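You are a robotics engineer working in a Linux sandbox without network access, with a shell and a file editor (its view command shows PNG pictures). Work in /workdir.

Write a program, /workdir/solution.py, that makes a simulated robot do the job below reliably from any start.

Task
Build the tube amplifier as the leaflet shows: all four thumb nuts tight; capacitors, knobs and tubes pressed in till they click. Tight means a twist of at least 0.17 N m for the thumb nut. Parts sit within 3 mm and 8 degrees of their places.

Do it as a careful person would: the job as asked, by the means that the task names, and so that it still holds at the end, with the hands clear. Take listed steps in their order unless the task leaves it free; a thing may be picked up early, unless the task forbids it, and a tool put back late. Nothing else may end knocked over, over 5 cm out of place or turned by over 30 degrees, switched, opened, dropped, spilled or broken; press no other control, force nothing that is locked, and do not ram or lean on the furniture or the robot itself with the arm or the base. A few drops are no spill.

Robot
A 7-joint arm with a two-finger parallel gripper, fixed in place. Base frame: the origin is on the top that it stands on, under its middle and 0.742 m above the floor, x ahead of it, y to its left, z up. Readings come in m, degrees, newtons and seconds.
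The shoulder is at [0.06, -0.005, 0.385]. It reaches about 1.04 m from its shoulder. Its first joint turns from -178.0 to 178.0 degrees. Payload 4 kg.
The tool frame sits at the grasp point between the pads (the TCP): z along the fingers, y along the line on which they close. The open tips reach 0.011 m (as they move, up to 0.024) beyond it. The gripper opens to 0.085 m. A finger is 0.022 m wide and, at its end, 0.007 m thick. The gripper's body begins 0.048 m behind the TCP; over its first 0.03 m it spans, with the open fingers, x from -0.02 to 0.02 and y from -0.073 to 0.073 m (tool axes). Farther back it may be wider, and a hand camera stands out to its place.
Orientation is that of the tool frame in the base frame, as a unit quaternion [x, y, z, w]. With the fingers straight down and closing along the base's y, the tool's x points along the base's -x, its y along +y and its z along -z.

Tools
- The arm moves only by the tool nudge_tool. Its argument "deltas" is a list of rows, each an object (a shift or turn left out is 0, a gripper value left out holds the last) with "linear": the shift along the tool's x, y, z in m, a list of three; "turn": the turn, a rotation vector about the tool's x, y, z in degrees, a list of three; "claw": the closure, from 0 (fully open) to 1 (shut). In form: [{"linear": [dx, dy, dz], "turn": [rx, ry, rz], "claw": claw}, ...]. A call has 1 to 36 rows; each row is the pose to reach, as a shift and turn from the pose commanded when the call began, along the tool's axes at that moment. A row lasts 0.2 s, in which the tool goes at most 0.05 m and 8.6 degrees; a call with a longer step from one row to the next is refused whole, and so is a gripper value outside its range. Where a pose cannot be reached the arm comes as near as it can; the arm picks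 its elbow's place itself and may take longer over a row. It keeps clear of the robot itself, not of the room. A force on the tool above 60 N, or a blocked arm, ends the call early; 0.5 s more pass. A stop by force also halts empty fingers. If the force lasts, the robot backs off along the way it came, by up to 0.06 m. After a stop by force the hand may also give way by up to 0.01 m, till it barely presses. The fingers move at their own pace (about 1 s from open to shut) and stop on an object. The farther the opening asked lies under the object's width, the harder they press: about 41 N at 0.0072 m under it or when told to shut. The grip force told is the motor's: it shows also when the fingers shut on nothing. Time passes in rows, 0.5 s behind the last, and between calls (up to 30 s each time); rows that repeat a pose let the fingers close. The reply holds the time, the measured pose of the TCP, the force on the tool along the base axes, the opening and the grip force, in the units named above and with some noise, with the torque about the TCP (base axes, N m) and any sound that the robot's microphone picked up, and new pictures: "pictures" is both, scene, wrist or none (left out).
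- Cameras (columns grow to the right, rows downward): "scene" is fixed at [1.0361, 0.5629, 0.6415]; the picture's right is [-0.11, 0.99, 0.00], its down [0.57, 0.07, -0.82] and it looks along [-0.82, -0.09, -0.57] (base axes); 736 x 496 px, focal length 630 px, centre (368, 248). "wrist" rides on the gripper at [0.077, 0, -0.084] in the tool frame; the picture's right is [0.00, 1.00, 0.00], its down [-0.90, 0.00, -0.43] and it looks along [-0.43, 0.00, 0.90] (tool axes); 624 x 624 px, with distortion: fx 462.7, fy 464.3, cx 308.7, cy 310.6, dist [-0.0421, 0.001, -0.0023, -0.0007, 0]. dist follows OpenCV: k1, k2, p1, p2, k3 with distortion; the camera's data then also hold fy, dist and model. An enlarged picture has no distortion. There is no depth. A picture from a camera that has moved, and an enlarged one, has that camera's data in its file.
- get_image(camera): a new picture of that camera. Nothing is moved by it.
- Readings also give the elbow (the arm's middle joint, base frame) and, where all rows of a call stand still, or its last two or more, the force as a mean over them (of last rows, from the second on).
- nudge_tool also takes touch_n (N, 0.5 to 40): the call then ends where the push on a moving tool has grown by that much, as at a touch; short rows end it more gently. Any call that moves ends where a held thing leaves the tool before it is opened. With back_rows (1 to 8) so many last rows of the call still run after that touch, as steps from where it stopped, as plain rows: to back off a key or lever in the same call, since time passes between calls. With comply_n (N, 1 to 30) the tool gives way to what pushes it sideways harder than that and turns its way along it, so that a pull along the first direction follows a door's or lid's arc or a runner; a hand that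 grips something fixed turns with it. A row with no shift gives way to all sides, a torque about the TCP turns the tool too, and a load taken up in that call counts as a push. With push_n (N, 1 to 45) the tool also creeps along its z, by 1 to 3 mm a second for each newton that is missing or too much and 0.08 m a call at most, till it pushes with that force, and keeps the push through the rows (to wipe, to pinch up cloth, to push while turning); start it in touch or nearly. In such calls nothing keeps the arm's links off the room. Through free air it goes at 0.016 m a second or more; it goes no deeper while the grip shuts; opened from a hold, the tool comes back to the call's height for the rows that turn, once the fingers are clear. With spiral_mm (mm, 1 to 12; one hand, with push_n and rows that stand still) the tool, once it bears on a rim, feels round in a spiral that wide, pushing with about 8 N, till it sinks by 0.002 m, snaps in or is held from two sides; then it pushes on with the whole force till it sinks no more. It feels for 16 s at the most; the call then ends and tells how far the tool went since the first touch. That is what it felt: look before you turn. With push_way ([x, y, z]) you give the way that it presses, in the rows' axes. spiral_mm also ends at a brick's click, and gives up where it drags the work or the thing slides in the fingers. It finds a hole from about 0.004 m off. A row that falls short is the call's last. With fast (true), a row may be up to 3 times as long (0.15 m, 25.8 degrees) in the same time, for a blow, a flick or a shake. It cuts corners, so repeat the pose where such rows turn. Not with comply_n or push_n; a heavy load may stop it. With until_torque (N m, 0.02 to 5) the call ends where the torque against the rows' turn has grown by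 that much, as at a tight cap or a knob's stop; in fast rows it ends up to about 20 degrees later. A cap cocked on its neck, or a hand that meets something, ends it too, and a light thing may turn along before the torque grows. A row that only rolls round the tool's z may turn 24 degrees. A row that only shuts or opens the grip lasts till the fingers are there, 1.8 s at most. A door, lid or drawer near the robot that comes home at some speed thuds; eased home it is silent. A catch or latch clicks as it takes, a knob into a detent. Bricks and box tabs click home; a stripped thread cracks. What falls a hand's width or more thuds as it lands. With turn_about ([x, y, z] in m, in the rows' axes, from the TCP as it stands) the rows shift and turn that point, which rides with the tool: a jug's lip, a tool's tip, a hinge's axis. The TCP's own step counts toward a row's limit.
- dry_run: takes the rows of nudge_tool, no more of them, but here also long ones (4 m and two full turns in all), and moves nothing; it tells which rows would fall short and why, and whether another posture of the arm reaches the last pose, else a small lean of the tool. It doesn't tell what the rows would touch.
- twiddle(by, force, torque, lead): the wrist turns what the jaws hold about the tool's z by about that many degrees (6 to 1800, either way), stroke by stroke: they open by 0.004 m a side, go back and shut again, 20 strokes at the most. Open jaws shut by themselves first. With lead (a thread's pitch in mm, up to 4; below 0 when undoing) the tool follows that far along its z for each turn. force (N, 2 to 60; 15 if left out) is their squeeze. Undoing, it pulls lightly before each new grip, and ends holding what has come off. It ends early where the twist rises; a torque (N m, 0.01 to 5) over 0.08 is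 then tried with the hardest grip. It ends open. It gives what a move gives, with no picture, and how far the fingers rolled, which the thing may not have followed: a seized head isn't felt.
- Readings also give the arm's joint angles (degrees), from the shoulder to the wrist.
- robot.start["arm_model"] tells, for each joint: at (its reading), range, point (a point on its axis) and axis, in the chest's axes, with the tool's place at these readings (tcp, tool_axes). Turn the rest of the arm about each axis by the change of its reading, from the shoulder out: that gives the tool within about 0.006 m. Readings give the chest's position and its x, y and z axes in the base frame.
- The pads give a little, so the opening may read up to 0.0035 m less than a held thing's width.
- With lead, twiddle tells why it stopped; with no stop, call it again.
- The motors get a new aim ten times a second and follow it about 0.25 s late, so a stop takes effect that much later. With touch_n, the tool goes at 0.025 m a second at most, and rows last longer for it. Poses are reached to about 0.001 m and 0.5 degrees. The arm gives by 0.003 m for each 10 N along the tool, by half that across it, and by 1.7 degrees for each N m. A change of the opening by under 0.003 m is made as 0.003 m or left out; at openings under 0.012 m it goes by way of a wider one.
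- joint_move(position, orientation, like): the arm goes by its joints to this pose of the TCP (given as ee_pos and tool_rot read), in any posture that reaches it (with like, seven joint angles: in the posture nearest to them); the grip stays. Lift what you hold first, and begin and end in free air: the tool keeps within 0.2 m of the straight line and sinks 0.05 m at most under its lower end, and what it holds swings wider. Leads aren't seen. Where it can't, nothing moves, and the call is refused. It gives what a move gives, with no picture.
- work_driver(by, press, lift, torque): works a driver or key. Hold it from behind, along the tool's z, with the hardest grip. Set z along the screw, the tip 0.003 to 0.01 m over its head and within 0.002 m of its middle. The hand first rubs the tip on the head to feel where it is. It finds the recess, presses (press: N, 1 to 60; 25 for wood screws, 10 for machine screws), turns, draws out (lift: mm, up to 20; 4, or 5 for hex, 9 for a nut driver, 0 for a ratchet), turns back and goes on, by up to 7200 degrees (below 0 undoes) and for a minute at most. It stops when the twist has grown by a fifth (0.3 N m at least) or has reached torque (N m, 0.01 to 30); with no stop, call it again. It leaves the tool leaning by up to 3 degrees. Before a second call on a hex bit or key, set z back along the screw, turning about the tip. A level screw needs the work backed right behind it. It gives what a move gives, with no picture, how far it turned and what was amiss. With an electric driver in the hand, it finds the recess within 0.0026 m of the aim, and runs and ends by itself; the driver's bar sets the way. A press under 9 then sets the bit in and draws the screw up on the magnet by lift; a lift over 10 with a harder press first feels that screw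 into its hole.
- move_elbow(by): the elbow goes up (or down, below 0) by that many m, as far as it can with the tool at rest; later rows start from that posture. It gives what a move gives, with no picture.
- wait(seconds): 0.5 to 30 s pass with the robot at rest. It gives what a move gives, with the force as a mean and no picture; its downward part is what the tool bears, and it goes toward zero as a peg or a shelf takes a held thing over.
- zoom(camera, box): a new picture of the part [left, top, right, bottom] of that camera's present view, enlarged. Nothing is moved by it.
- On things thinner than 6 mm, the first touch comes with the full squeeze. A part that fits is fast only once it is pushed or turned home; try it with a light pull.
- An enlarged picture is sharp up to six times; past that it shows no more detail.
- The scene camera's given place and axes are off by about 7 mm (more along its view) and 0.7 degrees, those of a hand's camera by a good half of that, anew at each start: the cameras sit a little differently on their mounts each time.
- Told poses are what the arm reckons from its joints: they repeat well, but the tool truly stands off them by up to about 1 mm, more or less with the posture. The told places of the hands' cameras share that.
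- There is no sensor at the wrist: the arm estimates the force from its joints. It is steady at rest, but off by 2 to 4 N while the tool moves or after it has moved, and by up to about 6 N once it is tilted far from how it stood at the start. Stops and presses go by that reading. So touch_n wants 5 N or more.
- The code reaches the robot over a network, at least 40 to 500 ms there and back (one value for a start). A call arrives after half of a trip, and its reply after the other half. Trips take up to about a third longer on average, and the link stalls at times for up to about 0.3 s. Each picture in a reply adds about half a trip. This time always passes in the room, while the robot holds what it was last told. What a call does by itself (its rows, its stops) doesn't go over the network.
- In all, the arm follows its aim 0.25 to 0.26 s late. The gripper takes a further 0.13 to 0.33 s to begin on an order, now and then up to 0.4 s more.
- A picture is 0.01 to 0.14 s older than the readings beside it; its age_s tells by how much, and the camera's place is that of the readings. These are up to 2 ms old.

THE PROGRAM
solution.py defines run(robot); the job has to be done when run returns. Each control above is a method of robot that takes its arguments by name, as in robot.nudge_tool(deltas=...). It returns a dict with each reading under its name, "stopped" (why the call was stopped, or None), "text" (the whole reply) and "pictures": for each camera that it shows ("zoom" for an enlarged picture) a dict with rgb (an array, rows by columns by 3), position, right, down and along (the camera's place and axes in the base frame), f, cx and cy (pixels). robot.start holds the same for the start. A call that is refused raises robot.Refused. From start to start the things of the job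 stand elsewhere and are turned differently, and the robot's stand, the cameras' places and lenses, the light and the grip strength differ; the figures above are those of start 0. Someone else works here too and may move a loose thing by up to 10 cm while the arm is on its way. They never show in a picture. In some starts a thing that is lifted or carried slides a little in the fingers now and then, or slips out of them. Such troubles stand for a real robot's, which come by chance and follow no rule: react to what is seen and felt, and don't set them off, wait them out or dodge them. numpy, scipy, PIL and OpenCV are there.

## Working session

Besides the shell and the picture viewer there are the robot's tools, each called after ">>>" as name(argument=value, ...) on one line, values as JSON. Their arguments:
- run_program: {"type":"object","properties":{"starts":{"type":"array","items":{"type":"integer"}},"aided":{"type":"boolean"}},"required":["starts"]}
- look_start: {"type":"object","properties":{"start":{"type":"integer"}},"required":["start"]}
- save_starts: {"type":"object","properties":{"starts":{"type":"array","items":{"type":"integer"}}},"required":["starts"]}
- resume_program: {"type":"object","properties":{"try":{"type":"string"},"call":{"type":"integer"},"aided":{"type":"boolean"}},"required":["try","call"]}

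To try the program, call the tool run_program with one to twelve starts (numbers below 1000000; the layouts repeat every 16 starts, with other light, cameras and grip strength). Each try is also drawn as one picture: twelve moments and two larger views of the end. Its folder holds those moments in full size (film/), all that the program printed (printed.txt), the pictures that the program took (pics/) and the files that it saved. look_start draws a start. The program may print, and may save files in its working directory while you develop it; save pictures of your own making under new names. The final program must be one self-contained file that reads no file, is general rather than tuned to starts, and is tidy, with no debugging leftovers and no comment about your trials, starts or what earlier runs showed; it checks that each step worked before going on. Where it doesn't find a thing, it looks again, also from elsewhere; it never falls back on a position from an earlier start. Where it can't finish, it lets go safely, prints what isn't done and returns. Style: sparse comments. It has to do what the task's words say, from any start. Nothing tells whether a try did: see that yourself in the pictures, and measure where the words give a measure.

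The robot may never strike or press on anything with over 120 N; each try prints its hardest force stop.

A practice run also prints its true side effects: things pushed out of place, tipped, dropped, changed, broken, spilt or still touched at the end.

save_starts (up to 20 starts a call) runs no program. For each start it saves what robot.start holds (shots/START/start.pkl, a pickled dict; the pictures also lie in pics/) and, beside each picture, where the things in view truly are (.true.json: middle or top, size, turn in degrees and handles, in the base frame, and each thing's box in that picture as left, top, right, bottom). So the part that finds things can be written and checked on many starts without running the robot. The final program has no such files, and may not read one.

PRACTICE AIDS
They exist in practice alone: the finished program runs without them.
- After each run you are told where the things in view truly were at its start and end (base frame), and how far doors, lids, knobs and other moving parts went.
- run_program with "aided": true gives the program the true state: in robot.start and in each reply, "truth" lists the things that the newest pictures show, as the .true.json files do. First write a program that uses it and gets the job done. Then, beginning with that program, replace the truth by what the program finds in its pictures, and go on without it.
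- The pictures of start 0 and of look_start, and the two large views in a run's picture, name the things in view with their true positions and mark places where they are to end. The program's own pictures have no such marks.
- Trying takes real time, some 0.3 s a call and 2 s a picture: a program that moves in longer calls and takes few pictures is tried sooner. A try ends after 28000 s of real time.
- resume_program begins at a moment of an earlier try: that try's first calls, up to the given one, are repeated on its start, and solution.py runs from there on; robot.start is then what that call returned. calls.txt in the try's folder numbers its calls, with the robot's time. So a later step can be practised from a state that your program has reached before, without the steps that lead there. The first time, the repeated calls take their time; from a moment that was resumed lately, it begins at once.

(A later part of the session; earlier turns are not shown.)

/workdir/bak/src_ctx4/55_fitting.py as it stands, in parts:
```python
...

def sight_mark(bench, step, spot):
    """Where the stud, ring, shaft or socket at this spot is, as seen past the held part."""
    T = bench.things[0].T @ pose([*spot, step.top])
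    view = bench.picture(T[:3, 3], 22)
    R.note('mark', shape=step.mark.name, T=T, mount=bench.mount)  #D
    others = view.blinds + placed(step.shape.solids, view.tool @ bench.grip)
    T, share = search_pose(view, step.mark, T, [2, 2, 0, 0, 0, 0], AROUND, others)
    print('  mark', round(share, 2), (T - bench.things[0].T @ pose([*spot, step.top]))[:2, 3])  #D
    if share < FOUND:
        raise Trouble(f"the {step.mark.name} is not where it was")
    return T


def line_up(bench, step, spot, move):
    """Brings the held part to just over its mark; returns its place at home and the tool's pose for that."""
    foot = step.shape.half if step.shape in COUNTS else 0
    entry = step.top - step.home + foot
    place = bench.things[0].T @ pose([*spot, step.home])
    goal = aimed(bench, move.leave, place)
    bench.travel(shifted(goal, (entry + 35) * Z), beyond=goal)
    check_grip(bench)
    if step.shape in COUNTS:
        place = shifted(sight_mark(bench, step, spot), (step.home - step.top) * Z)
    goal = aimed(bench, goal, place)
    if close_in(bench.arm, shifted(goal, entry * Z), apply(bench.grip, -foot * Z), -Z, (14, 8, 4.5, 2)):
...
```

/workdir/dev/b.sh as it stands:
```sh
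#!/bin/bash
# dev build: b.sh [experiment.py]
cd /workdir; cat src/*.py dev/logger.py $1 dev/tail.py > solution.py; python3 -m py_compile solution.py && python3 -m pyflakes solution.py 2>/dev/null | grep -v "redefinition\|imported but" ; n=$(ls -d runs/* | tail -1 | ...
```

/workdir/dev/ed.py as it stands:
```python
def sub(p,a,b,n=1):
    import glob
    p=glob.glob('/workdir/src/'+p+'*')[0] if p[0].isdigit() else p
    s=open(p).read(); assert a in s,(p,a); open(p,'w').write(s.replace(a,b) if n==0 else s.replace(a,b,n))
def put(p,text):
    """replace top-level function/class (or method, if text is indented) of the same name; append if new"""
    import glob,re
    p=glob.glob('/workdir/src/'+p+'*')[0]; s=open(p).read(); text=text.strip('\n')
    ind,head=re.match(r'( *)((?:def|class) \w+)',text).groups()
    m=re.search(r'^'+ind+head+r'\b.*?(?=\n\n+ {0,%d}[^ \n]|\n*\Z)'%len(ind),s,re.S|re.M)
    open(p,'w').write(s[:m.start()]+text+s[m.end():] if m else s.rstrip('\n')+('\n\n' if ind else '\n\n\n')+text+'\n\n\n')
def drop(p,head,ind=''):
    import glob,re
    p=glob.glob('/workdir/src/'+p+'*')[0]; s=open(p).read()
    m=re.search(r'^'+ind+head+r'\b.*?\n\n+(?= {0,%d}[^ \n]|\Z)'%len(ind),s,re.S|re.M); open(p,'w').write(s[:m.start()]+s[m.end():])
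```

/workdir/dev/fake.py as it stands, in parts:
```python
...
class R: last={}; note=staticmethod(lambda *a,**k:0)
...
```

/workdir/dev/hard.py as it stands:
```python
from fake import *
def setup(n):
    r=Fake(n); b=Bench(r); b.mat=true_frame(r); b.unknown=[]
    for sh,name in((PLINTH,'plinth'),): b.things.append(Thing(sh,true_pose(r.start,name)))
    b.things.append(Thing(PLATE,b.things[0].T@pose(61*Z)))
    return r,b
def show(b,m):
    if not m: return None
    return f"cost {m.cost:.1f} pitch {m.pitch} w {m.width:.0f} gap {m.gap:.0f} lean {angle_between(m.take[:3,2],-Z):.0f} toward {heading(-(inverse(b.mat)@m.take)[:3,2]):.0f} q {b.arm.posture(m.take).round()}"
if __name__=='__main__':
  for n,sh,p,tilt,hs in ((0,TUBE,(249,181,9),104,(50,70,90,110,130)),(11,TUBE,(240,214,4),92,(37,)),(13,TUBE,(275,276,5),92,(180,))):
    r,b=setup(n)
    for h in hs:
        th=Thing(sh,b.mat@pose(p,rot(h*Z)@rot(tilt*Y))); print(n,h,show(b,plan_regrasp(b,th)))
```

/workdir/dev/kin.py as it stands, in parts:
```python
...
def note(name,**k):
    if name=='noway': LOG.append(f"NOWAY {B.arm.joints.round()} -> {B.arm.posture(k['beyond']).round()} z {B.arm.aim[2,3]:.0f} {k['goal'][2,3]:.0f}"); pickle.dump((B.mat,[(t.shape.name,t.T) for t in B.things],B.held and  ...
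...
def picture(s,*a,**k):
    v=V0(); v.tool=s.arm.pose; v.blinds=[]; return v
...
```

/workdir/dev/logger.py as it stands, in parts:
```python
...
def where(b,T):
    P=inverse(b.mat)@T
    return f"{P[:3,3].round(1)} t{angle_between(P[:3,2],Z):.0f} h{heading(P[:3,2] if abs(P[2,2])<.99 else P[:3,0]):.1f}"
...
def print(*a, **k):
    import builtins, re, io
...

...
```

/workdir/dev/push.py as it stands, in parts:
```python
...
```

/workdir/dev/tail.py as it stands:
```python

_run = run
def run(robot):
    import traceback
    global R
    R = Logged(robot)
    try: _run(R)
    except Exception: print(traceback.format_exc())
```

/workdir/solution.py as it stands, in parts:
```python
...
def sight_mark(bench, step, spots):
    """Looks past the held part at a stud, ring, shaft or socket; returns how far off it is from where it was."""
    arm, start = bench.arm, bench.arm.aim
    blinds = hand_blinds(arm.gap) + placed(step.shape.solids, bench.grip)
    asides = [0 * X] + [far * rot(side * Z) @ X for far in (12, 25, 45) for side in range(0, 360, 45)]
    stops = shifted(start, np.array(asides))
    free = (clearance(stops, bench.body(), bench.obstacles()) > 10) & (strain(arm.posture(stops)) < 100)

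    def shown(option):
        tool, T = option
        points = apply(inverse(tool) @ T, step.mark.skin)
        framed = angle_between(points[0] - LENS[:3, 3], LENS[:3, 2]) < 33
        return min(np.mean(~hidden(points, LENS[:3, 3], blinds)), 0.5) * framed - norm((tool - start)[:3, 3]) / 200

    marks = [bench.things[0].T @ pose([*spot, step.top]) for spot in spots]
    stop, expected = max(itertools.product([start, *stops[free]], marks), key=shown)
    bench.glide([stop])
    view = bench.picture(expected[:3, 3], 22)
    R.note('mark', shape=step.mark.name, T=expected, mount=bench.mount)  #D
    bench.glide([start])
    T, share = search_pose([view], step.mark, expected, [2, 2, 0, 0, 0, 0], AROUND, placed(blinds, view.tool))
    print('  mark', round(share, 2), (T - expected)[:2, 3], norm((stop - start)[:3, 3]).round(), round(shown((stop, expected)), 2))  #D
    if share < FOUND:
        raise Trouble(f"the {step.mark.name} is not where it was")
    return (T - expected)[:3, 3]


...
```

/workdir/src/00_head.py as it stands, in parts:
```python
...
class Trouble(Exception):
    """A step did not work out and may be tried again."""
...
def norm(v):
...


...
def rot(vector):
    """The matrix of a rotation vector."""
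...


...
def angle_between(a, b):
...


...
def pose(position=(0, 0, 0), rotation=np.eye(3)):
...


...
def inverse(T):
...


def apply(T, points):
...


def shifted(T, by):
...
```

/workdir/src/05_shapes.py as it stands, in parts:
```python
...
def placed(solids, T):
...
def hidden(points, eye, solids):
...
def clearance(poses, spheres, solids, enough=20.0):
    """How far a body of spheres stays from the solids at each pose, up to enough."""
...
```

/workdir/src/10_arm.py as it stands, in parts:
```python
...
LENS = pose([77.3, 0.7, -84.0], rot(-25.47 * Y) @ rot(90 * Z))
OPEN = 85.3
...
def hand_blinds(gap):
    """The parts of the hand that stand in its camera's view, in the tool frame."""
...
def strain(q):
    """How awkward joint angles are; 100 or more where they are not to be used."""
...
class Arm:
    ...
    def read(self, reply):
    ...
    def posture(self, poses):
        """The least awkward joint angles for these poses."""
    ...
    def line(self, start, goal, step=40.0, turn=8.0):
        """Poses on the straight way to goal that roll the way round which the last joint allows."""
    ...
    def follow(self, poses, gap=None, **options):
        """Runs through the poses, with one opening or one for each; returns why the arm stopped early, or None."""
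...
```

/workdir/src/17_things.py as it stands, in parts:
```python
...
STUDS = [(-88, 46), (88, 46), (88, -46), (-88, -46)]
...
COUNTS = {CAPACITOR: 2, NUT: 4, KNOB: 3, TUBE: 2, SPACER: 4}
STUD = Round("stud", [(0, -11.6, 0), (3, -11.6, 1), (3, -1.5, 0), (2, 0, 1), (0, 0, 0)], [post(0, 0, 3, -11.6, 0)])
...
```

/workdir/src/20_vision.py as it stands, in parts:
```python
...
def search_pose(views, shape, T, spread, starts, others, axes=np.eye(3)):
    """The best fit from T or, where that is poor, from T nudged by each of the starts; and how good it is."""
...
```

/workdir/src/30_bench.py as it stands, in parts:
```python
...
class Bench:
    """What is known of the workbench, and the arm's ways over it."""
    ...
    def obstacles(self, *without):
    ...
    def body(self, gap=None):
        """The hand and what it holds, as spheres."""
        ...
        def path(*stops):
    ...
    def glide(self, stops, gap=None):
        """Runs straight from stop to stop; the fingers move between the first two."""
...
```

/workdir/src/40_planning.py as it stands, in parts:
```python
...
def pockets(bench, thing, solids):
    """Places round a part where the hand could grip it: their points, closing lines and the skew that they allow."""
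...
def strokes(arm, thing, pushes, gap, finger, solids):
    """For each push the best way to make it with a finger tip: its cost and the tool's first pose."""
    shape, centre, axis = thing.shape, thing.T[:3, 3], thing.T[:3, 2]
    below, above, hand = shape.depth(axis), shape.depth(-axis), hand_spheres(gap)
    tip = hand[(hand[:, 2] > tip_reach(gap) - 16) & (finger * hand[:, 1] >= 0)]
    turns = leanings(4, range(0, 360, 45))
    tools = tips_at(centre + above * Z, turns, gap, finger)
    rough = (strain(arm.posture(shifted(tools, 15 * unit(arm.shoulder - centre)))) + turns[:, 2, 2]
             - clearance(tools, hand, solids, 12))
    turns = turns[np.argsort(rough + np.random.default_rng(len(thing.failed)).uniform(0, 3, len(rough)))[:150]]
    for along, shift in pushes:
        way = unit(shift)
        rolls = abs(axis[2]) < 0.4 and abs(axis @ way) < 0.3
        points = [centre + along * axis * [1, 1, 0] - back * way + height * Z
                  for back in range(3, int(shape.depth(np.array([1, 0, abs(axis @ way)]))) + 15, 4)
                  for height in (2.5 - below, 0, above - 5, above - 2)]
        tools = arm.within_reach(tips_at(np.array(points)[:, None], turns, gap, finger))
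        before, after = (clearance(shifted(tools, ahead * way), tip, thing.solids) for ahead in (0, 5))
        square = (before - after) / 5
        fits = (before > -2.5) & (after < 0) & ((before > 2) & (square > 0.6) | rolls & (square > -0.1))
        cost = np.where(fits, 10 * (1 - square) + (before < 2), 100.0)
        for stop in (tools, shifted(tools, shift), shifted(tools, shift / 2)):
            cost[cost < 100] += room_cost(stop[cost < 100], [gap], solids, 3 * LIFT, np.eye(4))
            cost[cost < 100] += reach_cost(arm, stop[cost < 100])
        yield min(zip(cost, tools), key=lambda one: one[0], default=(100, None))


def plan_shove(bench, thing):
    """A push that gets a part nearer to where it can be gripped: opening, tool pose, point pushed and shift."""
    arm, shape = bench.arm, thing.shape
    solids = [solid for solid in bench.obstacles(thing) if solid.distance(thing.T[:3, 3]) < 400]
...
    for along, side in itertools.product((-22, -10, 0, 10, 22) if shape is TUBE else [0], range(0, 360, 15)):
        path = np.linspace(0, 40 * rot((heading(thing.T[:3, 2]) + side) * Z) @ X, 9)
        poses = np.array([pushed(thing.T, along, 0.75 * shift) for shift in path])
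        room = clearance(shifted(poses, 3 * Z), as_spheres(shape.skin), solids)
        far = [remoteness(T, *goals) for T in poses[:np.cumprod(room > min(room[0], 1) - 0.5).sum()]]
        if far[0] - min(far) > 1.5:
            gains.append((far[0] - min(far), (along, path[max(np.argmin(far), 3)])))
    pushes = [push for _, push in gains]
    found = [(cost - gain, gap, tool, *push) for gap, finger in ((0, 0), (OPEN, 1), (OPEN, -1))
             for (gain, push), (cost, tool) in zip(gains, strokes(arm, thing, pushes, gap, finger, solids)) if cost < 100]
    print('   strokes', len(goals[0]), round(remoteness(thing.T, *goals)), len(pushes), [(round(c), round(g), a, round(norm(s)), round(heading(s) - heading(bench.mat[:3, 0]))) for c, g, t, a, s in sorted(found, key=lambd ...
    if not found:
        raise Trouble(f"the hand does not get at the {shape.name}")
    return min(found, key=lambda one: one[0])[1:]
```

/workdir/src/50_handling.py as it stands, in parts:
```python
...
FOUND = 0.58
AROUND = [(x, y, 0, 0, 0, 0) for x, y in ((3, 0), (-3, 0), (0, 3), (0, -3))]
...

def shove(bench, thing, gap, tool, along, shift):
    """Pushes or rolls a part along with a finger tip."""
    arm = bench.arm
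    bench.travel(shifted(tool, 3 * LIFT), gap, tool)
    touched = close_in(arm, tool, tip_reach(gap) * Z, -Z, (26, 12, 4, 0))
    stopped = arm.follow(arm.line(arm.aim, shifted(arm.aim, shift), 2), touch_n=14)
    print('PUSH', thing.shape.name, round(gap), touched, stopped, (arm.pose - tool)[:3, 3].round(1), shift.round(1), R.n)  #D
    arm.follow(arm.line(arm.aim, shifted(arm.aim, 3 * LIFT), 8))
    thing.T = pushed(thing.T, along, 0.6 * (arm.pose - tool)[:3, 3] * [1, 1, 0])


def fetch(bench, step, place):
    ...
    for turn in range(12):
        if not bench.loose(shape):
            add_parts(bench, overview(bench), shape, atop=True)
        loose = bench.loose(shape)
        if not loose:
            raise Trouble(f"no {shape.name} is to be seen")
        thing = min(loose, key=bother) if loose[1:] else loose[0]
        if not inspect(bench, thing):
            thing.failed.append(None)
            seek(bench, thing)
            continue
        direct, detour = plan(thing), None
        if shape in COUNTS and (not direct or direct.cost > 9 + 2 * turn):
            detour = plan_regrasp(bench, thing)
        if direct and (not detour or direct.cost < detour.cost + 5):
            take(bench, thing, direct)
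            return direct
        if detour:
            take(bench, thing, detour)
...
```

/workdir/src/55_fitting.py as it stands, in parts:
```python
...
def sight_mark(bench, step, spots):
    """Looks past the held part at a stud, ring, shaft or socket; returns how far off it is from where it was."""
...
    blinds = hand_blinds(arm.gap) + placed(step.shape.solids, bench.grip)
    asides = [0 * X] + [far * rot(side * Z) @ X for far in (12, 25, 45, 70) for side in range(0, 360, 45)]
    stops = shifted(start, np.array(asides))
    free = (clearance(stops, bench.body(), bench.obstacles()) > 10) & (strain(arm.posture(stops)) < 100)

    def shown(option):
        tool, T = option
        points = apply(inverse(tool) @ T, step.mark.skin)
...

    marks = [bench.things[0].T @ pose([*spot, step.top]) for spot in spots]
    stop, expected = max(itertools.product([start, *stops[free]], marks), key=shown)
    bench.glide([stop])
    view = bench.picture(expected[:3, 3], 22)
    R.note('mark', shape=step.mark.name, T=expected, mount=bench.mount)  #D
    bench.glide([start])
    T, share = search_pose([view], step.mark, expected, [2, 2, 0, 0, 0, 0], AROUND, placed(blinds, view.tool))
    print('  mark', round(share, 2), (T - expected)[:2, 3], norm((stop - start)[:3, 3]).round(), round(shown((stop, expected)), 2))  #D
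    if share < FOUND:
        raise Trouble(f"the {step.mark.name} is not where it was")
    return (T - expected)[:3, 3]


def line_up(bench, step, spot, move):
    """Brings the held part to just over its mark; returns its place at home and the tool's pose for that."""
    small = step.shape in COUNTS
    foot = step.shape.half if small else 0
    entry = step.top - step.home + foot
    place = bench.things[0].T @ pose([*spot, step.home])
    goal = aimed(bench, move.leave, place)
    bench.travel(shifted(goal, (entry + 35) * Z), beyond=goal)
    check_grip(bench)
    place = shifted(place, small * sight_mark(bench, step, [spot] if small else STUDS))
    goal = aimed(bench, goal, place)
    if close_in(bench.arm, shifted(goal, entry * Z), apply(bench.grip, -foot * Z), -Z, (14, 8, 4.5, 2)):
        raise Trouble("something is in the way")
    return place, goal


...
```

View /workdir/dev/a.png

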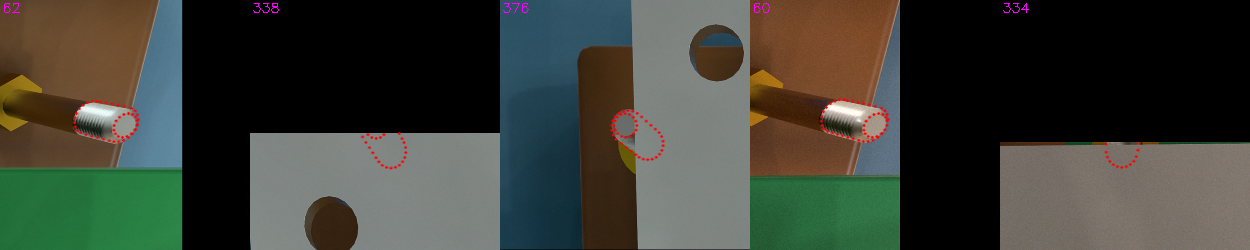

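>>> resume_program(try="027_start93", call=676, aided=true)

```text
start 93: the program ran to its end; ended at 2291 s after 124 calls; force stops 0; side effects: none; picture: runs/028_start93/film.png
truly, at the start (base frame, m): amplifier plinth middle [0.412, 0.417, 0.039], turned 13.0 degrees; circuit board middle [0.143, 0.427, 0.025], turned 13.0 degrees; cover plate middle [0.672, 0.493, 0.021], turned 13.0 degrees; brass spacer middle [0.101, 0.278, 0.016], turned 13.0 degrees; brass spacer middle [0.149, 0.29, 0.016], turned 13.0 degrees; brass spacer middle [0.338, 0.21, 0.007], turned 68.0 degrees; brass spacer middle [0.464, 0.175, 0.007], turned -60.0 degrees; capacitor middle [0.478, 0.557, 0.011], turned 41.0 degrees; capacitor middle [0.254, 0.538, 0.011], turned -69.0 degrees; thumb nut middle [0.631, 0.299, -0.001], turned -152.0 degrees; thumb nut middle [0.639, 0.357, 0.008], turned 147.0 degrees; thumb nut middle [0.731, 0.192, -0.001], turned 6.0 degrees; thumb nut middle [0.715, 0.326, 0.005], turned -59.0 degrees; amplifier tube middle [0.423, 0.533, 0.016], turned 151.0 degrees; amplifier tube middle [0.616, 0.758, 0.007], turned 101.0 degrees; control knob middle [0.552, 0.224, 0.002], turned -130.0 degrees
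truly, at the end (base frame, m): amplifier plinth middle [0.412, 0.418, 0.039], turned 13.0 degrees; circuit board middle [0.413, 0.419, 0.056], turned 13.0 degrees; cover plate middle [0.412, 0.418, 0.082], turned 13.0 degrees; brass spacer middle [0.337, 0.353, 0.05], turned -15.0 degrees; brass spacer middle [0.508, 0.392, 0.05], turned -26.0 degrees; brass spacer middle [0.488, 0.483, 0.05], turned 86.0 degrees; thumb nut middle [0.337, 0.353, 0.073], turned 142.0 degrees; thumb nut middle [0.316, 0.443, 0.073], turned 108.0 degrees; thumb nut middle [0.488, 0.482, 0.073], turned 36.0 degrees; thumb nut middle [0.508, 0.393, 0.073], turned 92.0 degrees; amplifier tube middle [0.463, 0.447, 0.094], turned -57.0 degrees; amplifier tube middle [0.356, 0.422, 0.094], turned -59.0 degrees; control knob middle [0.377, 0.373, 0.077], turned -101.0 degrees; control knob middle [0.465, 0.394, 0.077], turned 39.0 degrees; control knob middle [0.421, 0.384, 0.077], turned 111.0 degrees; project board middle [0.41, 0.427, 0.004], turned 13.0 degrees
```

```bash
cd /workdir; grep -v "^==\|^STATE\|^plinth" runs/028_start93/out.txt | sed 's/ERR.*//; s/ lag \[[^]]*\]//; s/False None//' | cut -c1-110 | head -40; cat > dev/e.py <<'EOF'
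exec(open('dev/ed.py').read())
sub('55','''        framed = angle_between(points[0] - LENS[:3, 3], LENS[:3, 2]) < 33
        return min(np.mean(~hidden(points, LENS[:3, 3], blinds)), 0.5) * framed - norm((tool - start)[:3, 3]) / 200
''','''        framed = angle_between(points - LENS[:3, 3], LENS[:3, 2]).max() < 32
        return min(np.mean(~hidden(points, LENS[:3, 3], blinds)), enough) * framed - norm((tool - start)[:3, 3]) / 300
''')
sub('55','for far in (12, 25, 45) for side','for far in (12, 25, 45, 70) for side')
sub('55','''    arm, start = bench.arm, bench.arm.aim
''','''    arm, start, enough = bench.arm, bench.arm.aim, 0.9 if step.mark is STUD else 0.5
''')
EOF
python3 dev/e.py; export OMP_NUM_THREADS=1; (timeout 300 python3 dev/kin.py 1 3 > dev/o1.txt 2>&1 &) ; timeout 300 python3 dev/kin.py 14 16| cut -c1-330; sleep 20; cat dev/o1.txt
```

```text
inspect tube 0.35 [277. 276.5 3.2] t93 h179.1 up 1 
 strokes 42 128 52 [(11, 85, -22, 40, -76), (12, 85, -22, 40, -61), (13, 85, -10, 40, -76)]
 PUSH tube 85  [18.2 -35.8 0.6] [18.3 -35.6 0.] 687
inspect tube 0.44 [276.8 261. 4.7] t92 h-174.5 up 1 
 strokes 45 114 44 [(3, 0, 10, 40, -70), (4, 0, 10, 40, -85), (8, 0, 22, 40, -70)]
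 PUSH tube 0  [21.9 -33.6 -0.3] [22.2 -33.3 0.] 698
inspect tube 0.43 [276.6 261.7 3.4] t91 h-174.0 up 1 
 strokes 45 113 44 [(5, 0, 10, 40, -69), (8, 0, 22, 40, -69), (10, 0, 22, 40, -84)]
 PUSH tube 0  [23.1 -33.5 0.8] [22.5 -33.1 0.] 709
inspect tube 0.45 [277. 261.8 3.2] t91 h-174.2 up 1 
 strokes 46 112 44 [(5, 0, 10, 40, -69), (11, 85, -22, 25, 66), (12, 0, 0, 40, -69)]
 PUSH tube 0  [21.7 -32.6 -0.8] [22.4 -33.2 0.] 720
inspect tube 0.45 [277.2 261.8 1.9] t92 h-174.1 up 1 
 strokes 46 112 44 [(11, 85, -22, 25, 66), (14, 85, -10, 40, -69), (17, 85, 22, 40, -84)]
 PUSH tube 85  [5.9 24.3 0.8] [4.8 24.5 0.] 731
inspect tube 0.42 [273. 269.5 2.2] t94 h-147.5 up 1 
 strokes 46 113 39 [(14, 0, 10, 40, -42)]
 PUSH tube 0  [35. -19.6 0.6] [34.9 -19.6 0.] 742
inspect tube 0.46 [288.2 260.1 3.3] t91 h-147.7 up 1 
 strokes 43 110 38 [(1, 85, 0, 40, -73), (3, 85, 0, 40, -58), (5, 0, 10, 40, -73)]
 PUSH tube 85  [22.2 -35.9 1.3] [20.3 -34.5 0.] 753
inspect tube 0.46 [289.7 238.3 2.5] t94 h-148.9 up 1 
 strokes 47 87 33 [(-4, 85, 0, 40, -59), (-4, 85, 10, 40, -74), (-2, 0, 0, 40, -59)]
 PUSH tube 85  [27.8 -28.6 0.8] [27.9 -28.7 0.] 764
inspect tube 0.41 [311.4 205.5 3.7] t92 h-144.9 up 1 
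 take 45 6.3 0.74 [-0.09 -0.12]  gap 24.8 34.8 [-0.2 1.9 0.9]
 grip 0.81 [-0.5 0.1 1.3] [0.1 1.9 -0.1] 
 grip 0.81 [0.2 -0.1 -0.5] [-0.3 -0.9 0.3] 
 mark 0.97 [1.45 0.58] 0.0 0.5
  > [0.5 -0. 1.3] F [0.5 -3.9 4.9] T [0.53, 0.13, -0.07] 24.8 stopped in row 10: touch
  > [0.3 0. 0.9] F [-1.4 -0.4 1.1] T [0.02, -0.07, -0.24] 0.0 stopped in row 16: touch
 > [0.2 0.3 -0.6] F [-4.1 -3.6 18.7] T [-0.23, -0.06, -0.07] 0.0 heard: snap
 seat 0.8 [-0.5 0. -0.] 0.4 home 
left 0
14 (14, 14) left 0 puts 3 push 0 jm 3 aside [25, 0, 0, 0, 0, 0, 0, 45, 0, 0, 0, 0, 0, 0, 0, 0, 0] 0.5 46s 
15 (15, 15) left 0 puts 5 push 0 jm 0 aside [12, 0, 0, 0, 0, 0, 0, 45, 0, 0, 0, 0, 0, 0, 0, 0, 0] 0.11 51s 
1 (1, 1) left 0 puts 3 push 1 jm 2 aside [12, 0, 0, 0, 0, 0, 0, 45, 0, 0, 0, 0, 0, 0, 0, 0, 0] 0.11 57s HARD itor c10 p30 s0
2 (2, 2) left 0 puts 3 push 0 jm 0 aside [25, 0, 0, 0, 0, 0, 0, 45, 0, 0, 0, 0, 0, 0, 0, 0, 0] 0.5 51s 
```

```bash
cd /workdir; cat > dev/e.py <<'EOF'
exec(open('dev/ed.py').read())
put('55','''
def sight_mark(bench, step, spot):
    """Looks past the held part at its stud, ring, shaft or socket; returns how far that is from where it was."""
    arm, start, expected = bench.arm, bench.arm.aim, bench.things[0].T @ pose([*spot, step.top])
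    blinds = hand_blinds(arm.gap) + placed(step.shape.solids, bench.grip)
    stops = shifted(start, np.array([far * rot(side * Z) @ X for far in (12, 25, 45) for side in range(0, 360, 45)]))
    free = (clearance(stops, bench.body(), bench.obstacles()) > 10) & (strain(arm.posture(stops)) < 100)

    def shown(tool):
        points = apply(inverse(tool) @ expected, step.mark.skin)
        framed = angle_between(points - LENS[:3, 3], LENS[:3, 2]) < 32
        return min(np.mean(framed & ~hidden(points, LENS[:3, 3], blinds)), 0.5) - norm((tool - start)[:3, 3]) / 200

    stop = max([start, *stops[free]], key=shown)
    bench.glide([stop])
    view = bench.picture(expected[:3, 3], 22)
    R.note('mark', shape=step.mark.name, T=expected, mount=bench.mount)  #D
    bench.glide([start])
    T, share = search_pose([view], step.mark, expected, [2, 2, 0, 0, 0, 0], AROUND, placed(blinds, view.tool))
    print('  mark', round(share, 2), (T - expected)[:2, 3], norm((stop - start)[:3, 3]).round(), round(shown(stop), 2))  #D
    if share < FOUND:
        raise Trouble(f"the {step.mark.name} is not where it was")
    return (T - expected)[:3, 3]
''')
sub('55','''    place = shifted(place, small * sight_mark(bench, step, [spot] if small else STUDS))
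''','''    if small:
        place = shifted(place, sight_mark(bench, step, spot))
''')
sub('40','''        cost = np.where(fits, 10 * (1 - square) + (before < 2), 100.0)
''','''        bite = -clearance(shifted(tools, 10 * way), tip[tip[:, 3] == 0], thing.solids)
        cost = np.where(fits, 10 * (1 - square) + (before < 2) + 3 * np.maximum(3 - bite, 0), 100.0)
''')
sub('50','''            thing.failed.append(None)
            shove(bench, thing, *plan_shove(bench, thing))
''','''            shove(bench, thing)
''')
sub('50','''def shove(bench, thing, gap, tool, along, shift):
    """Pushes or rolls a part along with a finger tip."""
    arm = bench.arm
''','''def shove(bench, thing):
    """Pushes or rolls a part along with a finger tip."""
    arm = bench.arm
    thing.failed.append(None)
    gap, tool, along, shift = plan_shove(bench, thing)
    thing.failed[-1] = (gap, along)
''')
sub('40','''    found = [(cost - gain, gap, tool, *push) for gap, finger in ((0, 0), (OPEN, 1), (OPEN, -1))
             for (gain, push), (cost, tool) in zip(gains, strokes(arm, thing, pushes, gap, finger, solids)) if cost < 100]
''','''    for gap, finger in ((0, 0), (OPEN, 1), (OPEN, -1)):
        for gain, (along, shift), (cost, tool) in zip(gains, pushes, strokes(arm, thing, pushes, gap, finger, solids)):
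            if cost < 100:
                found.append((cost - gain + 3 * thing.failed.count((gap, along)), gap, tool, along, shift))
''')
sub('40','''    pushes = [push for _, push in gains]
''','')
sub('40','''            gains.append((far[0] - min(far), (along, path[max(np.argmin(far), 3)])))
''','''            gains.append(far[0] - min(far))
            pushes.append((along, path[max(np.argmin(far), 3)]))
''')
sub('40','goals, gains = pockets(bench, thing, solids), []','goals, gains, pushes, found = pockets(bench, thing, solids), [], [], []')
EOF
python3 dev/e.py; export OMP_NUM_THREADS=1; (timeout 200 python3 dev/kin.py 1 2 > dev/o1.txt 2>&1 &) ; timeout 100 python3 dev/push.py 027_start93 1 276.8 261 4 92 -174.5; cat dev/o1.txt; dev/b.sh
```

```text
[276.8 261. 4.] t92 h-174.5  strokes 45 114 44 [(6, 0, 10, 40, -70), (8, 0, 10, 40, -85), (11, 85, -22, 25, 65)]
38s [284.8 243.1 4.] t92 h-148.0  strokes 46 93 34 [(-2, 0, 0, 40, -58), (-1, 0, 0, 40, -43), (0, 85, 0, 40, -58)]
33s [297.5 222.8 4.] t92 h-148.0 cost 7.1 pitch 55 w 25 gap 35 lean 38 toward -135 q [48. 94. -0. 11. -11. 37. 0.]
1 (1, 1) left 0 puts 3 push 1 jm 1 aside [0, 0, 0, 0, 0, 0, 0, 0, 0, 0, 0, 0, 0, 0, 0] 0.5 59s HARD itor c10 p30 s0
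```

```bash
cd /workdir; sed -i 's/3 \* np.maximum(3 - bite, 0)/3 * np.maximum(4.5 - bite, 0)/' src/40_planning.py; cat > dev/inj.py <<'EOF'
# injected slips: each kind of part is let go once on its way; nuts are not screwed down
_glide=Bench.glide; _done=set(); _rng=None
def glide(s,stops,gap=None):
    global _rng
    arm=s.arm; _rng=_rng or np.random.default_rng(int(s.robot.start['pictures']['wrist']['rgb'].sum()))
    if s.held and len(stops)==3 and s.held.shape not in _done and (s.held.shape not in COUNTS or _rng.random()<.6):
        _done.add(s.held.shape)
        P=[T for a,b in zip([arm.aim,*stops],stops) for T in arm.line(a,b)]; k=int(_rng.uniform(.15,1)*len(P))+1; P=P[:k+2]
        arm.follow(P,[None]*(len(P)-3)+[arm.gap+6]*3); arm.follow([arm.aim],0); print('INJECT',s.held.shape.name,where(s,arm.pose@s.grip),R.n)
        raise Trouble('injected')
    return _glide(s,stops,gap)
Bench.glide=glide
def screw_down(b,t): t.T=shifted(t.T,6.3*Z)
EOF
dev/b.sh dev/inj.py
```

```text
(no output)
```

>>> run_program(starts=[89,84,88,82,78,86], aided=true)

```text
start 89: the program ran to its end; ended at 1590 s after 814 calls; force stops 0; side effects: none; picture: runs/029_start89/film.png
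truly, at the start (base frame, m): amplifier plinth middle [0.222, 0.518, 0.045], turned 34.0 degrees; circuit board middle [-0.034, 0.433, 0.032], turned 34.0 degrees; cover plate middle [0.438, 0.68, 0.027], turned 34.0 degrees; brass spacer middle [-0.022, 0.279, 0.023], turned 34.0 degrees; brass spacer middle [0.02, 0.306, 0.023], turned 34.0 degrees; brass spacer middle [0.151, 0.268, 0.006], turned 35.0 degrees; brass spacer middle [0.252, 0.385, 0.023], turned 136.0 degrees; capacitor middle [0.031, 0.562, 0.018], turned -116.0 degrees; capacitor middle [0.138, 0.608, 0.018], turned -33.0 degrees; thumb nut middle [0.469, 0.422, 0.006], turned -163.0 degrees; thumb nut middle [0.519, 0.478, 0.006], turned 65.0 degrees; thumb nut middle [0.603, 0.601, 0.015], turned -65.0 degrees; thumb nut middle [0.485, 0.562, 0.015], turned 91.0 degrees; amplifier tube middle [0.17, 0.654, 0.022], turned -164.0 degrees; amplifier tube middle [0.365, 0.763, 0.046], turned 34.0 degrees; control knob middle [0.362, 0.411, 0.008], turned 114.0 degrees
truly, at the end (base frame, m): amplifier plinth middle [0.222, 0.518, 0.045], turned 34.0 degrees; circuit board middle [0.222, 0.519, 0.063], turned 34.0 degrees; cover plate middle [0.222, 0.519, 0.089], turned 34.0 degrees; brass spacer middle [0.321, 0.529, 0.056], turned 40.0 degrees; brass spacer middle [0.269, 0.605, 0.056], turned 18.0 degrees; brass spacer middle [0.174, 0.431, 0.056], turned 78.0 degrees; thumb nut middle [0.123, 0.507, 0.085], turned -125.0 degrees; thumb nut middle [0.16, 0.503, 0.082], turned 107.0 degrees; thumb nut middle [0.32, 0.528, 0.085], turned -48.0 degrees; thumb nut middle [0.269, 0.605, 0.085], turned 110.0 degrees; amplifier tube middle [0.171, 0.652, 0.022], turned -87.0 degrees; amplifier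 tube middle [0.365, 0.763, 0.046], turned 34.0 degrees; control knob middle [0.362, 0.411, 0.008], turned 114.0 degrees; control knob middle [0.323, 0.287, 0.008], turned 30.0 degrees; control knob middle [0.181, 0.261, 0.008], turned -96.0 degrees; project board middle [0.216, 0.526, 0.011], turned 34.0 degrees

start 84: the program ran to its end; ended at 316 s after 165 calls; force stops 0; side effects: none; picture: runs/029_start84/film.png
truly, at the start (base frame, m): amplifier plinth middle [0.48, 0.198, 0.039], turned -13.0 degrees; circuit board middle [0.242, 0.324, 0.025], turned -13.0 degrees; cover plate middle [0.747, 0.154, 0.021], turned -13.0 degrees; brass spacer middle [0.139, 0.208, 0.016], turned -13.0 degrees; brass spacer middle [0.188, 0.197, 0.016], turned -13.0 degrees; brass spacer middle [0.281, 0.069, 0.007], turned 79.0 degrees; brass spacer middle [0.43, -0.022, 0.007], turned 10.0 degrees; capacitor middle [0.441, 0.349, 0.011], turned 99.0 degrees; capacitor middle [0.608, 0.305, 0.011], turned -135.0 degrees; thumb nut middle [0.624, -0.031, -0.001], turned 37.0 degrees; thumb nut middle [0.732, 0.003, 0.008], turned -62.0 degrees; thumb nut middle [0.712, -0.1, -0.001], turned -107.0 degrees; thumb nut middle [0.668, 0.013, 0.008], turned 166.0 degrees; amplifier tube middle [0.554, 0.305, 0.016], turned -52.0 degrees; amplifier tube middle [0.78, 0.298, 0.016], turned 152.0 degrees; control knob middle [0.55, 0.019, 0.006], turned 111.0 degrees
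truly, at the end (base frame, m): amplifier plinth middle [0.48, 0.198, 0.039], turned -13.0 degrees; circuit board middle [0.424, 0.212, 0.076], turned -10.0 degrees; cover plate middle [0.747, 0.154, 0.021], turned -13.0 degrees; brass spacer middle [0.139, 0.208, 0.016], turned -13.0 degrees; brass spacer middle [0.188, 0.197, 0.016], turned -13.0 degrees; brass spacer middle [0.281, 0.069, 0.007], turned 79.0 degrees; brass spacer middle [0.43, -0.022, 0.007], turned 10.0 degrees; capacitor middle [0.44, 0.349, 0.011], turned -173.0 degrees; capacitor middle [0.608, 0.304, 0.011], turned -46.0 degrees; thumb nut middle [0.624, -0.031, -0.001], turned 37.0 degrees; thumb nut middle [0.732, 0.003, 0.008], turned -62.0 degrees; thumb nut middle [0.712, -0.1, -0.001], turned -107.0 degrees; thumb nut middle [0.668, 0.013, 0.008], turned 166.0 degrees; amplifier tube middle [0.552, 0.303, 0.016], turned -130.0 degrees; amplifier tube middle [0.779, 0.297, 0.016], turned -142.0 degrees; control knob middle [0.55, 0.019, 0.006], turned 111.0 degrees

start 88: the program ran to its end; ended at 1594 s after 957 calls; force stops 0; side effects: none; picture: runs/029_start88/film.png
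truly, at the start (base frame, m): amplifier plinth middle [0.452, 0.296, 0.045], turned 2.0 degrees; circuit board middle [0.19, 0.357, 0.031], turned 2.0 degrees; cover plate middle [0.721, 0.321, 0.027], turned 2.0 degrees; brass spacer middle [0.119, 0.219, 0.022], turned 2.0 degrees; brass spacer middle [0.169, 0.221, 0.022], turned 2.0 degrees; brass spacer middle [0.286, 0.134, 0.013], turned 38.0 degrees; brass spacer middle [0.415, 0.084, 0.013], turned -23.0 degrees; capacitor middle [0.313, 0.403, 0.017], turned -129.0 degrees; capacitor middle [0.477, 0.427, 0.019], turned 2.0 degrees; thumb nut middle [0.613, 0.166, 0.014], turned 86.0 degrees; thumb nut middle [0.681, 0.136, 0.005], turned -155.0 degrees; thumb nut middle [0.664, 0.069, 0.005], turned -126.0 degrees; thumb nut middle [0.792, 0.182, 0.014], turned -71.0 degrees; amplifier tube middle [0.534, 0.434, 0.022], turned -75.0 degrees; amplifier tube middle [0.786, 0.566, 0.013], turned 39.0 degrees; control knob middle [0.434, 0.17, 0.017], turned 107.0 degrees
truly, at the end (base frame, m): amplifier plinth middle [0.452, 0.296, 0.045], turned 2.0 degrees; circuit board middle [0.453, 0.296, 0.062], turned 2.0 degrees; cover plate middle [0.452, 0.296, 0.088], turned 2.0 degrees; brass spacer middle [0.541, 0.253, 0.056], turned -37.0 degrees; brass spacer middle [0.538, 0.345, 0.056], turned -32.0 degrees; brass spacer middle [0.365, 0.247, 0.056], turned -1.0 degrees; thumb nut middle [0.363, 0.339, 0.085], turned 51.0 degrees; thumb nut middle [0.542, 0.253, 0.085], turned 148.0 degrees; thumb nut middle [0.538, 0.345, 0.085], turned -101.0 degrees; thumb nut middle [0.366, 0.247, 0.085], turned -36.0 degrees; amplifier tube middle [0.507, 0.314, 0.1], turned -63.0 degrees; amplifier tube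 middle [0.397, 0.311, 0.1], turned -51.0 degrees; control knob middle [0.409, 0.259, 0.083], turned 164.0 degrees; control knob middle [0.499, 0.262, 0.083], turned 61.0 degrees; control knob middle [0.454, 0.26, 0.083], turned 65.0 degrees; project board middle [0.452, 0.306, 0.01], turned 2.0 degrees

start 82: the program ran to its end; ended at 1373 s after 870 calls; force stops 0; side effects: none; picture: runs/029_start82/film.png
truly, at the start (base frame, m): amplifier plinth middle [0.475, 0.267, 0.042], turned -3.0 degrees; circuit board middle [0.219, 0.35, 0.028], turned -3.0 degrees; cover plate middle [0.746, 0.268, 0.023], turned -3.0 degrees; brass spacer middle [0.182, 0.138, 0.019], turned -100.0 degrees; brass spacer middle [0.188, 0.216, 0.019], turned -3.0 degrees; brass spacer middle [0.332, 0.011, 0.01], turned 92.0 degrees; brass spacer middle [0.433, 0.051, 0.01], turned -161.0 degrees; capacitor middle [0.399, 0.425, 0.014], turned -16.0 degrees; capacitor middle [0.348, 0.42, 0.014], turned -132.0 degrees; thumb nut middle [0.646, 0.168, 0.011], turned -3.0 degrees; thumb nut middle [0.697, 0.088, 0.002], turned 77.0 degrees; thumb nut middle [0.79, 0.107, 0.011], turned 60.0 degrees; thumb nut middle [0.712, 0.137, 0.011], turned -54.0 degrees; amplifier tube middle [0.49, 0.397, 0.018], turned -84.0 degrees; amplifier tube middle [0.736, 0.379, 0.042], turned -3.0 degrees; control knob middle [0.386, 0.158, 0.013], turned 107.0 degrees
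truly, at the end (base frame, m): amplifier plinth middle [0.476, 0.267, 0.042], turned -3.0 degrees; circuit board middle [0.476, 0.268, 0.059], turned -3.0 degrees; cover plate middle [0.476, 0.267, 0.085], turned -3.0 degrees; brass spacer middle [0.561, 0.217, 0.052], turned -132.0 degrees; brass spacer middle [0.566, 0.308, 0.052], turned 123.0 degrees; thumb nut middle [0.39, 0.318, 0.081], turned 12.0 degrees; thumb nut middle [0.566, 0.309, 0.081], turned 26.0 degrees; thumb nut middle [0.561, 0.217, 0.081], turned 87.0 degrees; thumb nut middle [0.472, 0.27, 0.109], turned -37.0 degrees; amplifier tube middle [0.488, 0.397, 0.018], turned -160.0 degrees; amplifier tube middle [0.737, 0.379, 0.042], turned -3.0 degrees; control knob middle [0.386, 0.158, 0.013], turned 107.0 degrees; control knob middle [0.484, 0.107, 0.009], turned 66.0 degrees; control knob middle [0.549, 0.116, 0.013], turned 35.0 degrees; project board middle [0.476, 0.277, 0.007], turned -3.0 degrees; amplifier leaflet middle [0.489, 0.541, 0.128], turned -3.0 degrees

start 78: the program ran to its end; ended at 143 s after 79 calls; force stops 0; side effects: none; picture: runs/029_start78/film.png
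truly, at the start (base frame, m): amplifier plinth middle [0.366, 0.422, 0.043], turned -167.0 degrees; circuit board middle [0.077, 0.424, 0.029], turned 12.0 degrees; cover plate middle [0.607, 0.482, 0.025], turned 12.0 degrees; brass spacer middle [0.033, 0.276, 0.02], turned 12.0 degrees; brass spacer middle [0.082, 0.286, 0.02], turned 12.0 degrees; brass spacer middle [0.376, 0.249, 0.011], turned 31.0 degrees; brass spacer middle [0.334, 0.215, 0.011], turned -10.0 degrees; capacitor middle [0.315, 0.53, 0.015], turned 109.0 degrees; capacitor middle [0.348, 0.544, 0.017], turned 12.0 degrees; thumb nut middle [0.572, 0.301, 0.009], turned -100.0 degrees; thumb nut middle [0.591, 0.372, 0.012], turned 12.0 degrees; thumb nut middle [0.682, 0.323, 0.009], turned -122.0 degrees; thumb nut middle [0.621, 0.297, 0.003], turned 94.0 degrees; amplifier tube middle [0.403, 0.566, 0.019], turned -112.0 degrees; amplifier tube middle [0.558, 0.625, 0.019], turned -171.0 degrees; control knob middle [0.441, 0.226, 0.006], turned 140.0 degrees
truly, at the end (base frame, m): amplifier plinth middle [0.366, 0.422, 0.043], turned -167.0 degrees; circuit board middle [0.29, 0.403, 0.08], turned 11.0 degrees; cover plate middle [0.607, 0.482, 0.025], turned 12.0 degrees; brass spacer middle [0.033, 0.276, 0.02], turned 12.0 degrees; brass spacer middle [0.082, 0.286, 0.02], turned 12.0 degrees; brass spacer middle [0.376, 0.249, 0.011], turned 31.0 degrees; brass spacer middle [0.334, 0.215, 0.011], turned -10.0 degrees; capacitor middle [0.314, 0.529, 0.015], turned -162.0 degrees; capacitor middle [0.348, 0.544, 0.017], turned 12.0 degrees; thumb nut middle [0.572, 0.301, 0.009], turned -100.0 degrees; thumb nut middle [0.591, 0.372, 0.012], turned 12.0 degrees; thumb nut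 middle [0.682, 0.323, 0.009], turned -122.0 degrees; thumb nut middle [0.621, 0.297, 0.003], turned 94.0 degrees; amplifier tube middle [0.405, 0.566, 0.019], turned -34.0 degrees; amplifier tube middle [0.558, 0.623, 0.019], turned -94.0 degrees; control knob middle [0.441, 0.226, 0.006], turned 140.0 degrees

start 86: the program ran to its end; ended at 519 s after 270 calls; force stops 0; side effects: none; picture: runs/029_start86/film.png
truly, at the start (base frame, m): amplifier plinth middle [0.493, 0.274, 0.044], turned -5.0 degrees; circuit board middle [0.239, 0.364, 0.03], turned -5.0 degrees; cover plate middle [0.763, 0.267, 0.026], turned -5.0 degrees; brass spacer middle [0.154, 0.235, 0.021], turned -5.0 degrees; brass spacer middle [0.204, 0.231, 0.021], turned -5.0 degrees; brass spacer middle [0.369, 0.072, 0.012], turned -41.0 degrees; brass spacer middle [0.34, 0.095, 0.012], turned -2.0 degrees; capacitor middle [0.538, 0.384, 0.016], turned -149.0 degrees; capacitor middle [0.635, 0.402, 0.016], turned -123.0 degrees; thumb nut middle [0.641, 0.156, 0.013], turned -28.0 degrees; thumb nut middle [0.711, 0.004, 0.004], turned -95.0 degrees; thumb nut middle [0.732, 0.108, 0.013], turned -4.0 degrees; thumb nut middle [0.879, 0.12, 0.013], turned 113.0 degrees; amplifier tube middle [0.687, 0.384, 0.045], turned -5.0 degrees; amplifier tube middle [0.769, 0.417, 0.02], turned 2.0 degrees; control knob middle [0.354, 0.116, 0.009], turned 179.0 degrees
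truly, at the end (base frame, m): amplifier plinth middle [0.493, 0.274, 0.044], turned -5.0 degrees; circuit board middle [0.397, 0.28, 0.081], turned 0.0 degrees; cover plate middle [0.763, 0.267, 0.026], turned -5.0 degrees; brass spacer middle [0.154, 0.235, 0.021], turned -5.0 degrees; brass spacer middle [0.204, 0.231, 0.021], turned -5.0 degrees; brass spacer middle [0.369, 0.072, 0.012], turned -41.0 degrees; brass spacer middle [0.34, 0.095, 0.012], turned -2.0 degrees; capacitor middle [0.538, 0.383, 0.016], turned -62.0 degrees; capacitor middle [0.636, 0.401, 0.016], turned -36.0 degrees; thumb nut middle [0.641, 0.156, 0.013], turned -28.0 degrees; thumb nut middle [0.711, 0.004, 0.004], turned -95.0 degrees; thumb nut middle [0.732, 0.108, 0.013], turned -4.0 degrees; thumb nut middle [0.879, 0.12, 0.013], turned 113.0 degrees; amplifier tube middle [0.687, 0.384, 0.045], turned -5.0 degrees; amplifier tube middle [0.769, 0.415, 0.021], turned -76.0 degrees; control knob middle [0.354, 0.116, 0.009], turned 179.0 degrees
```

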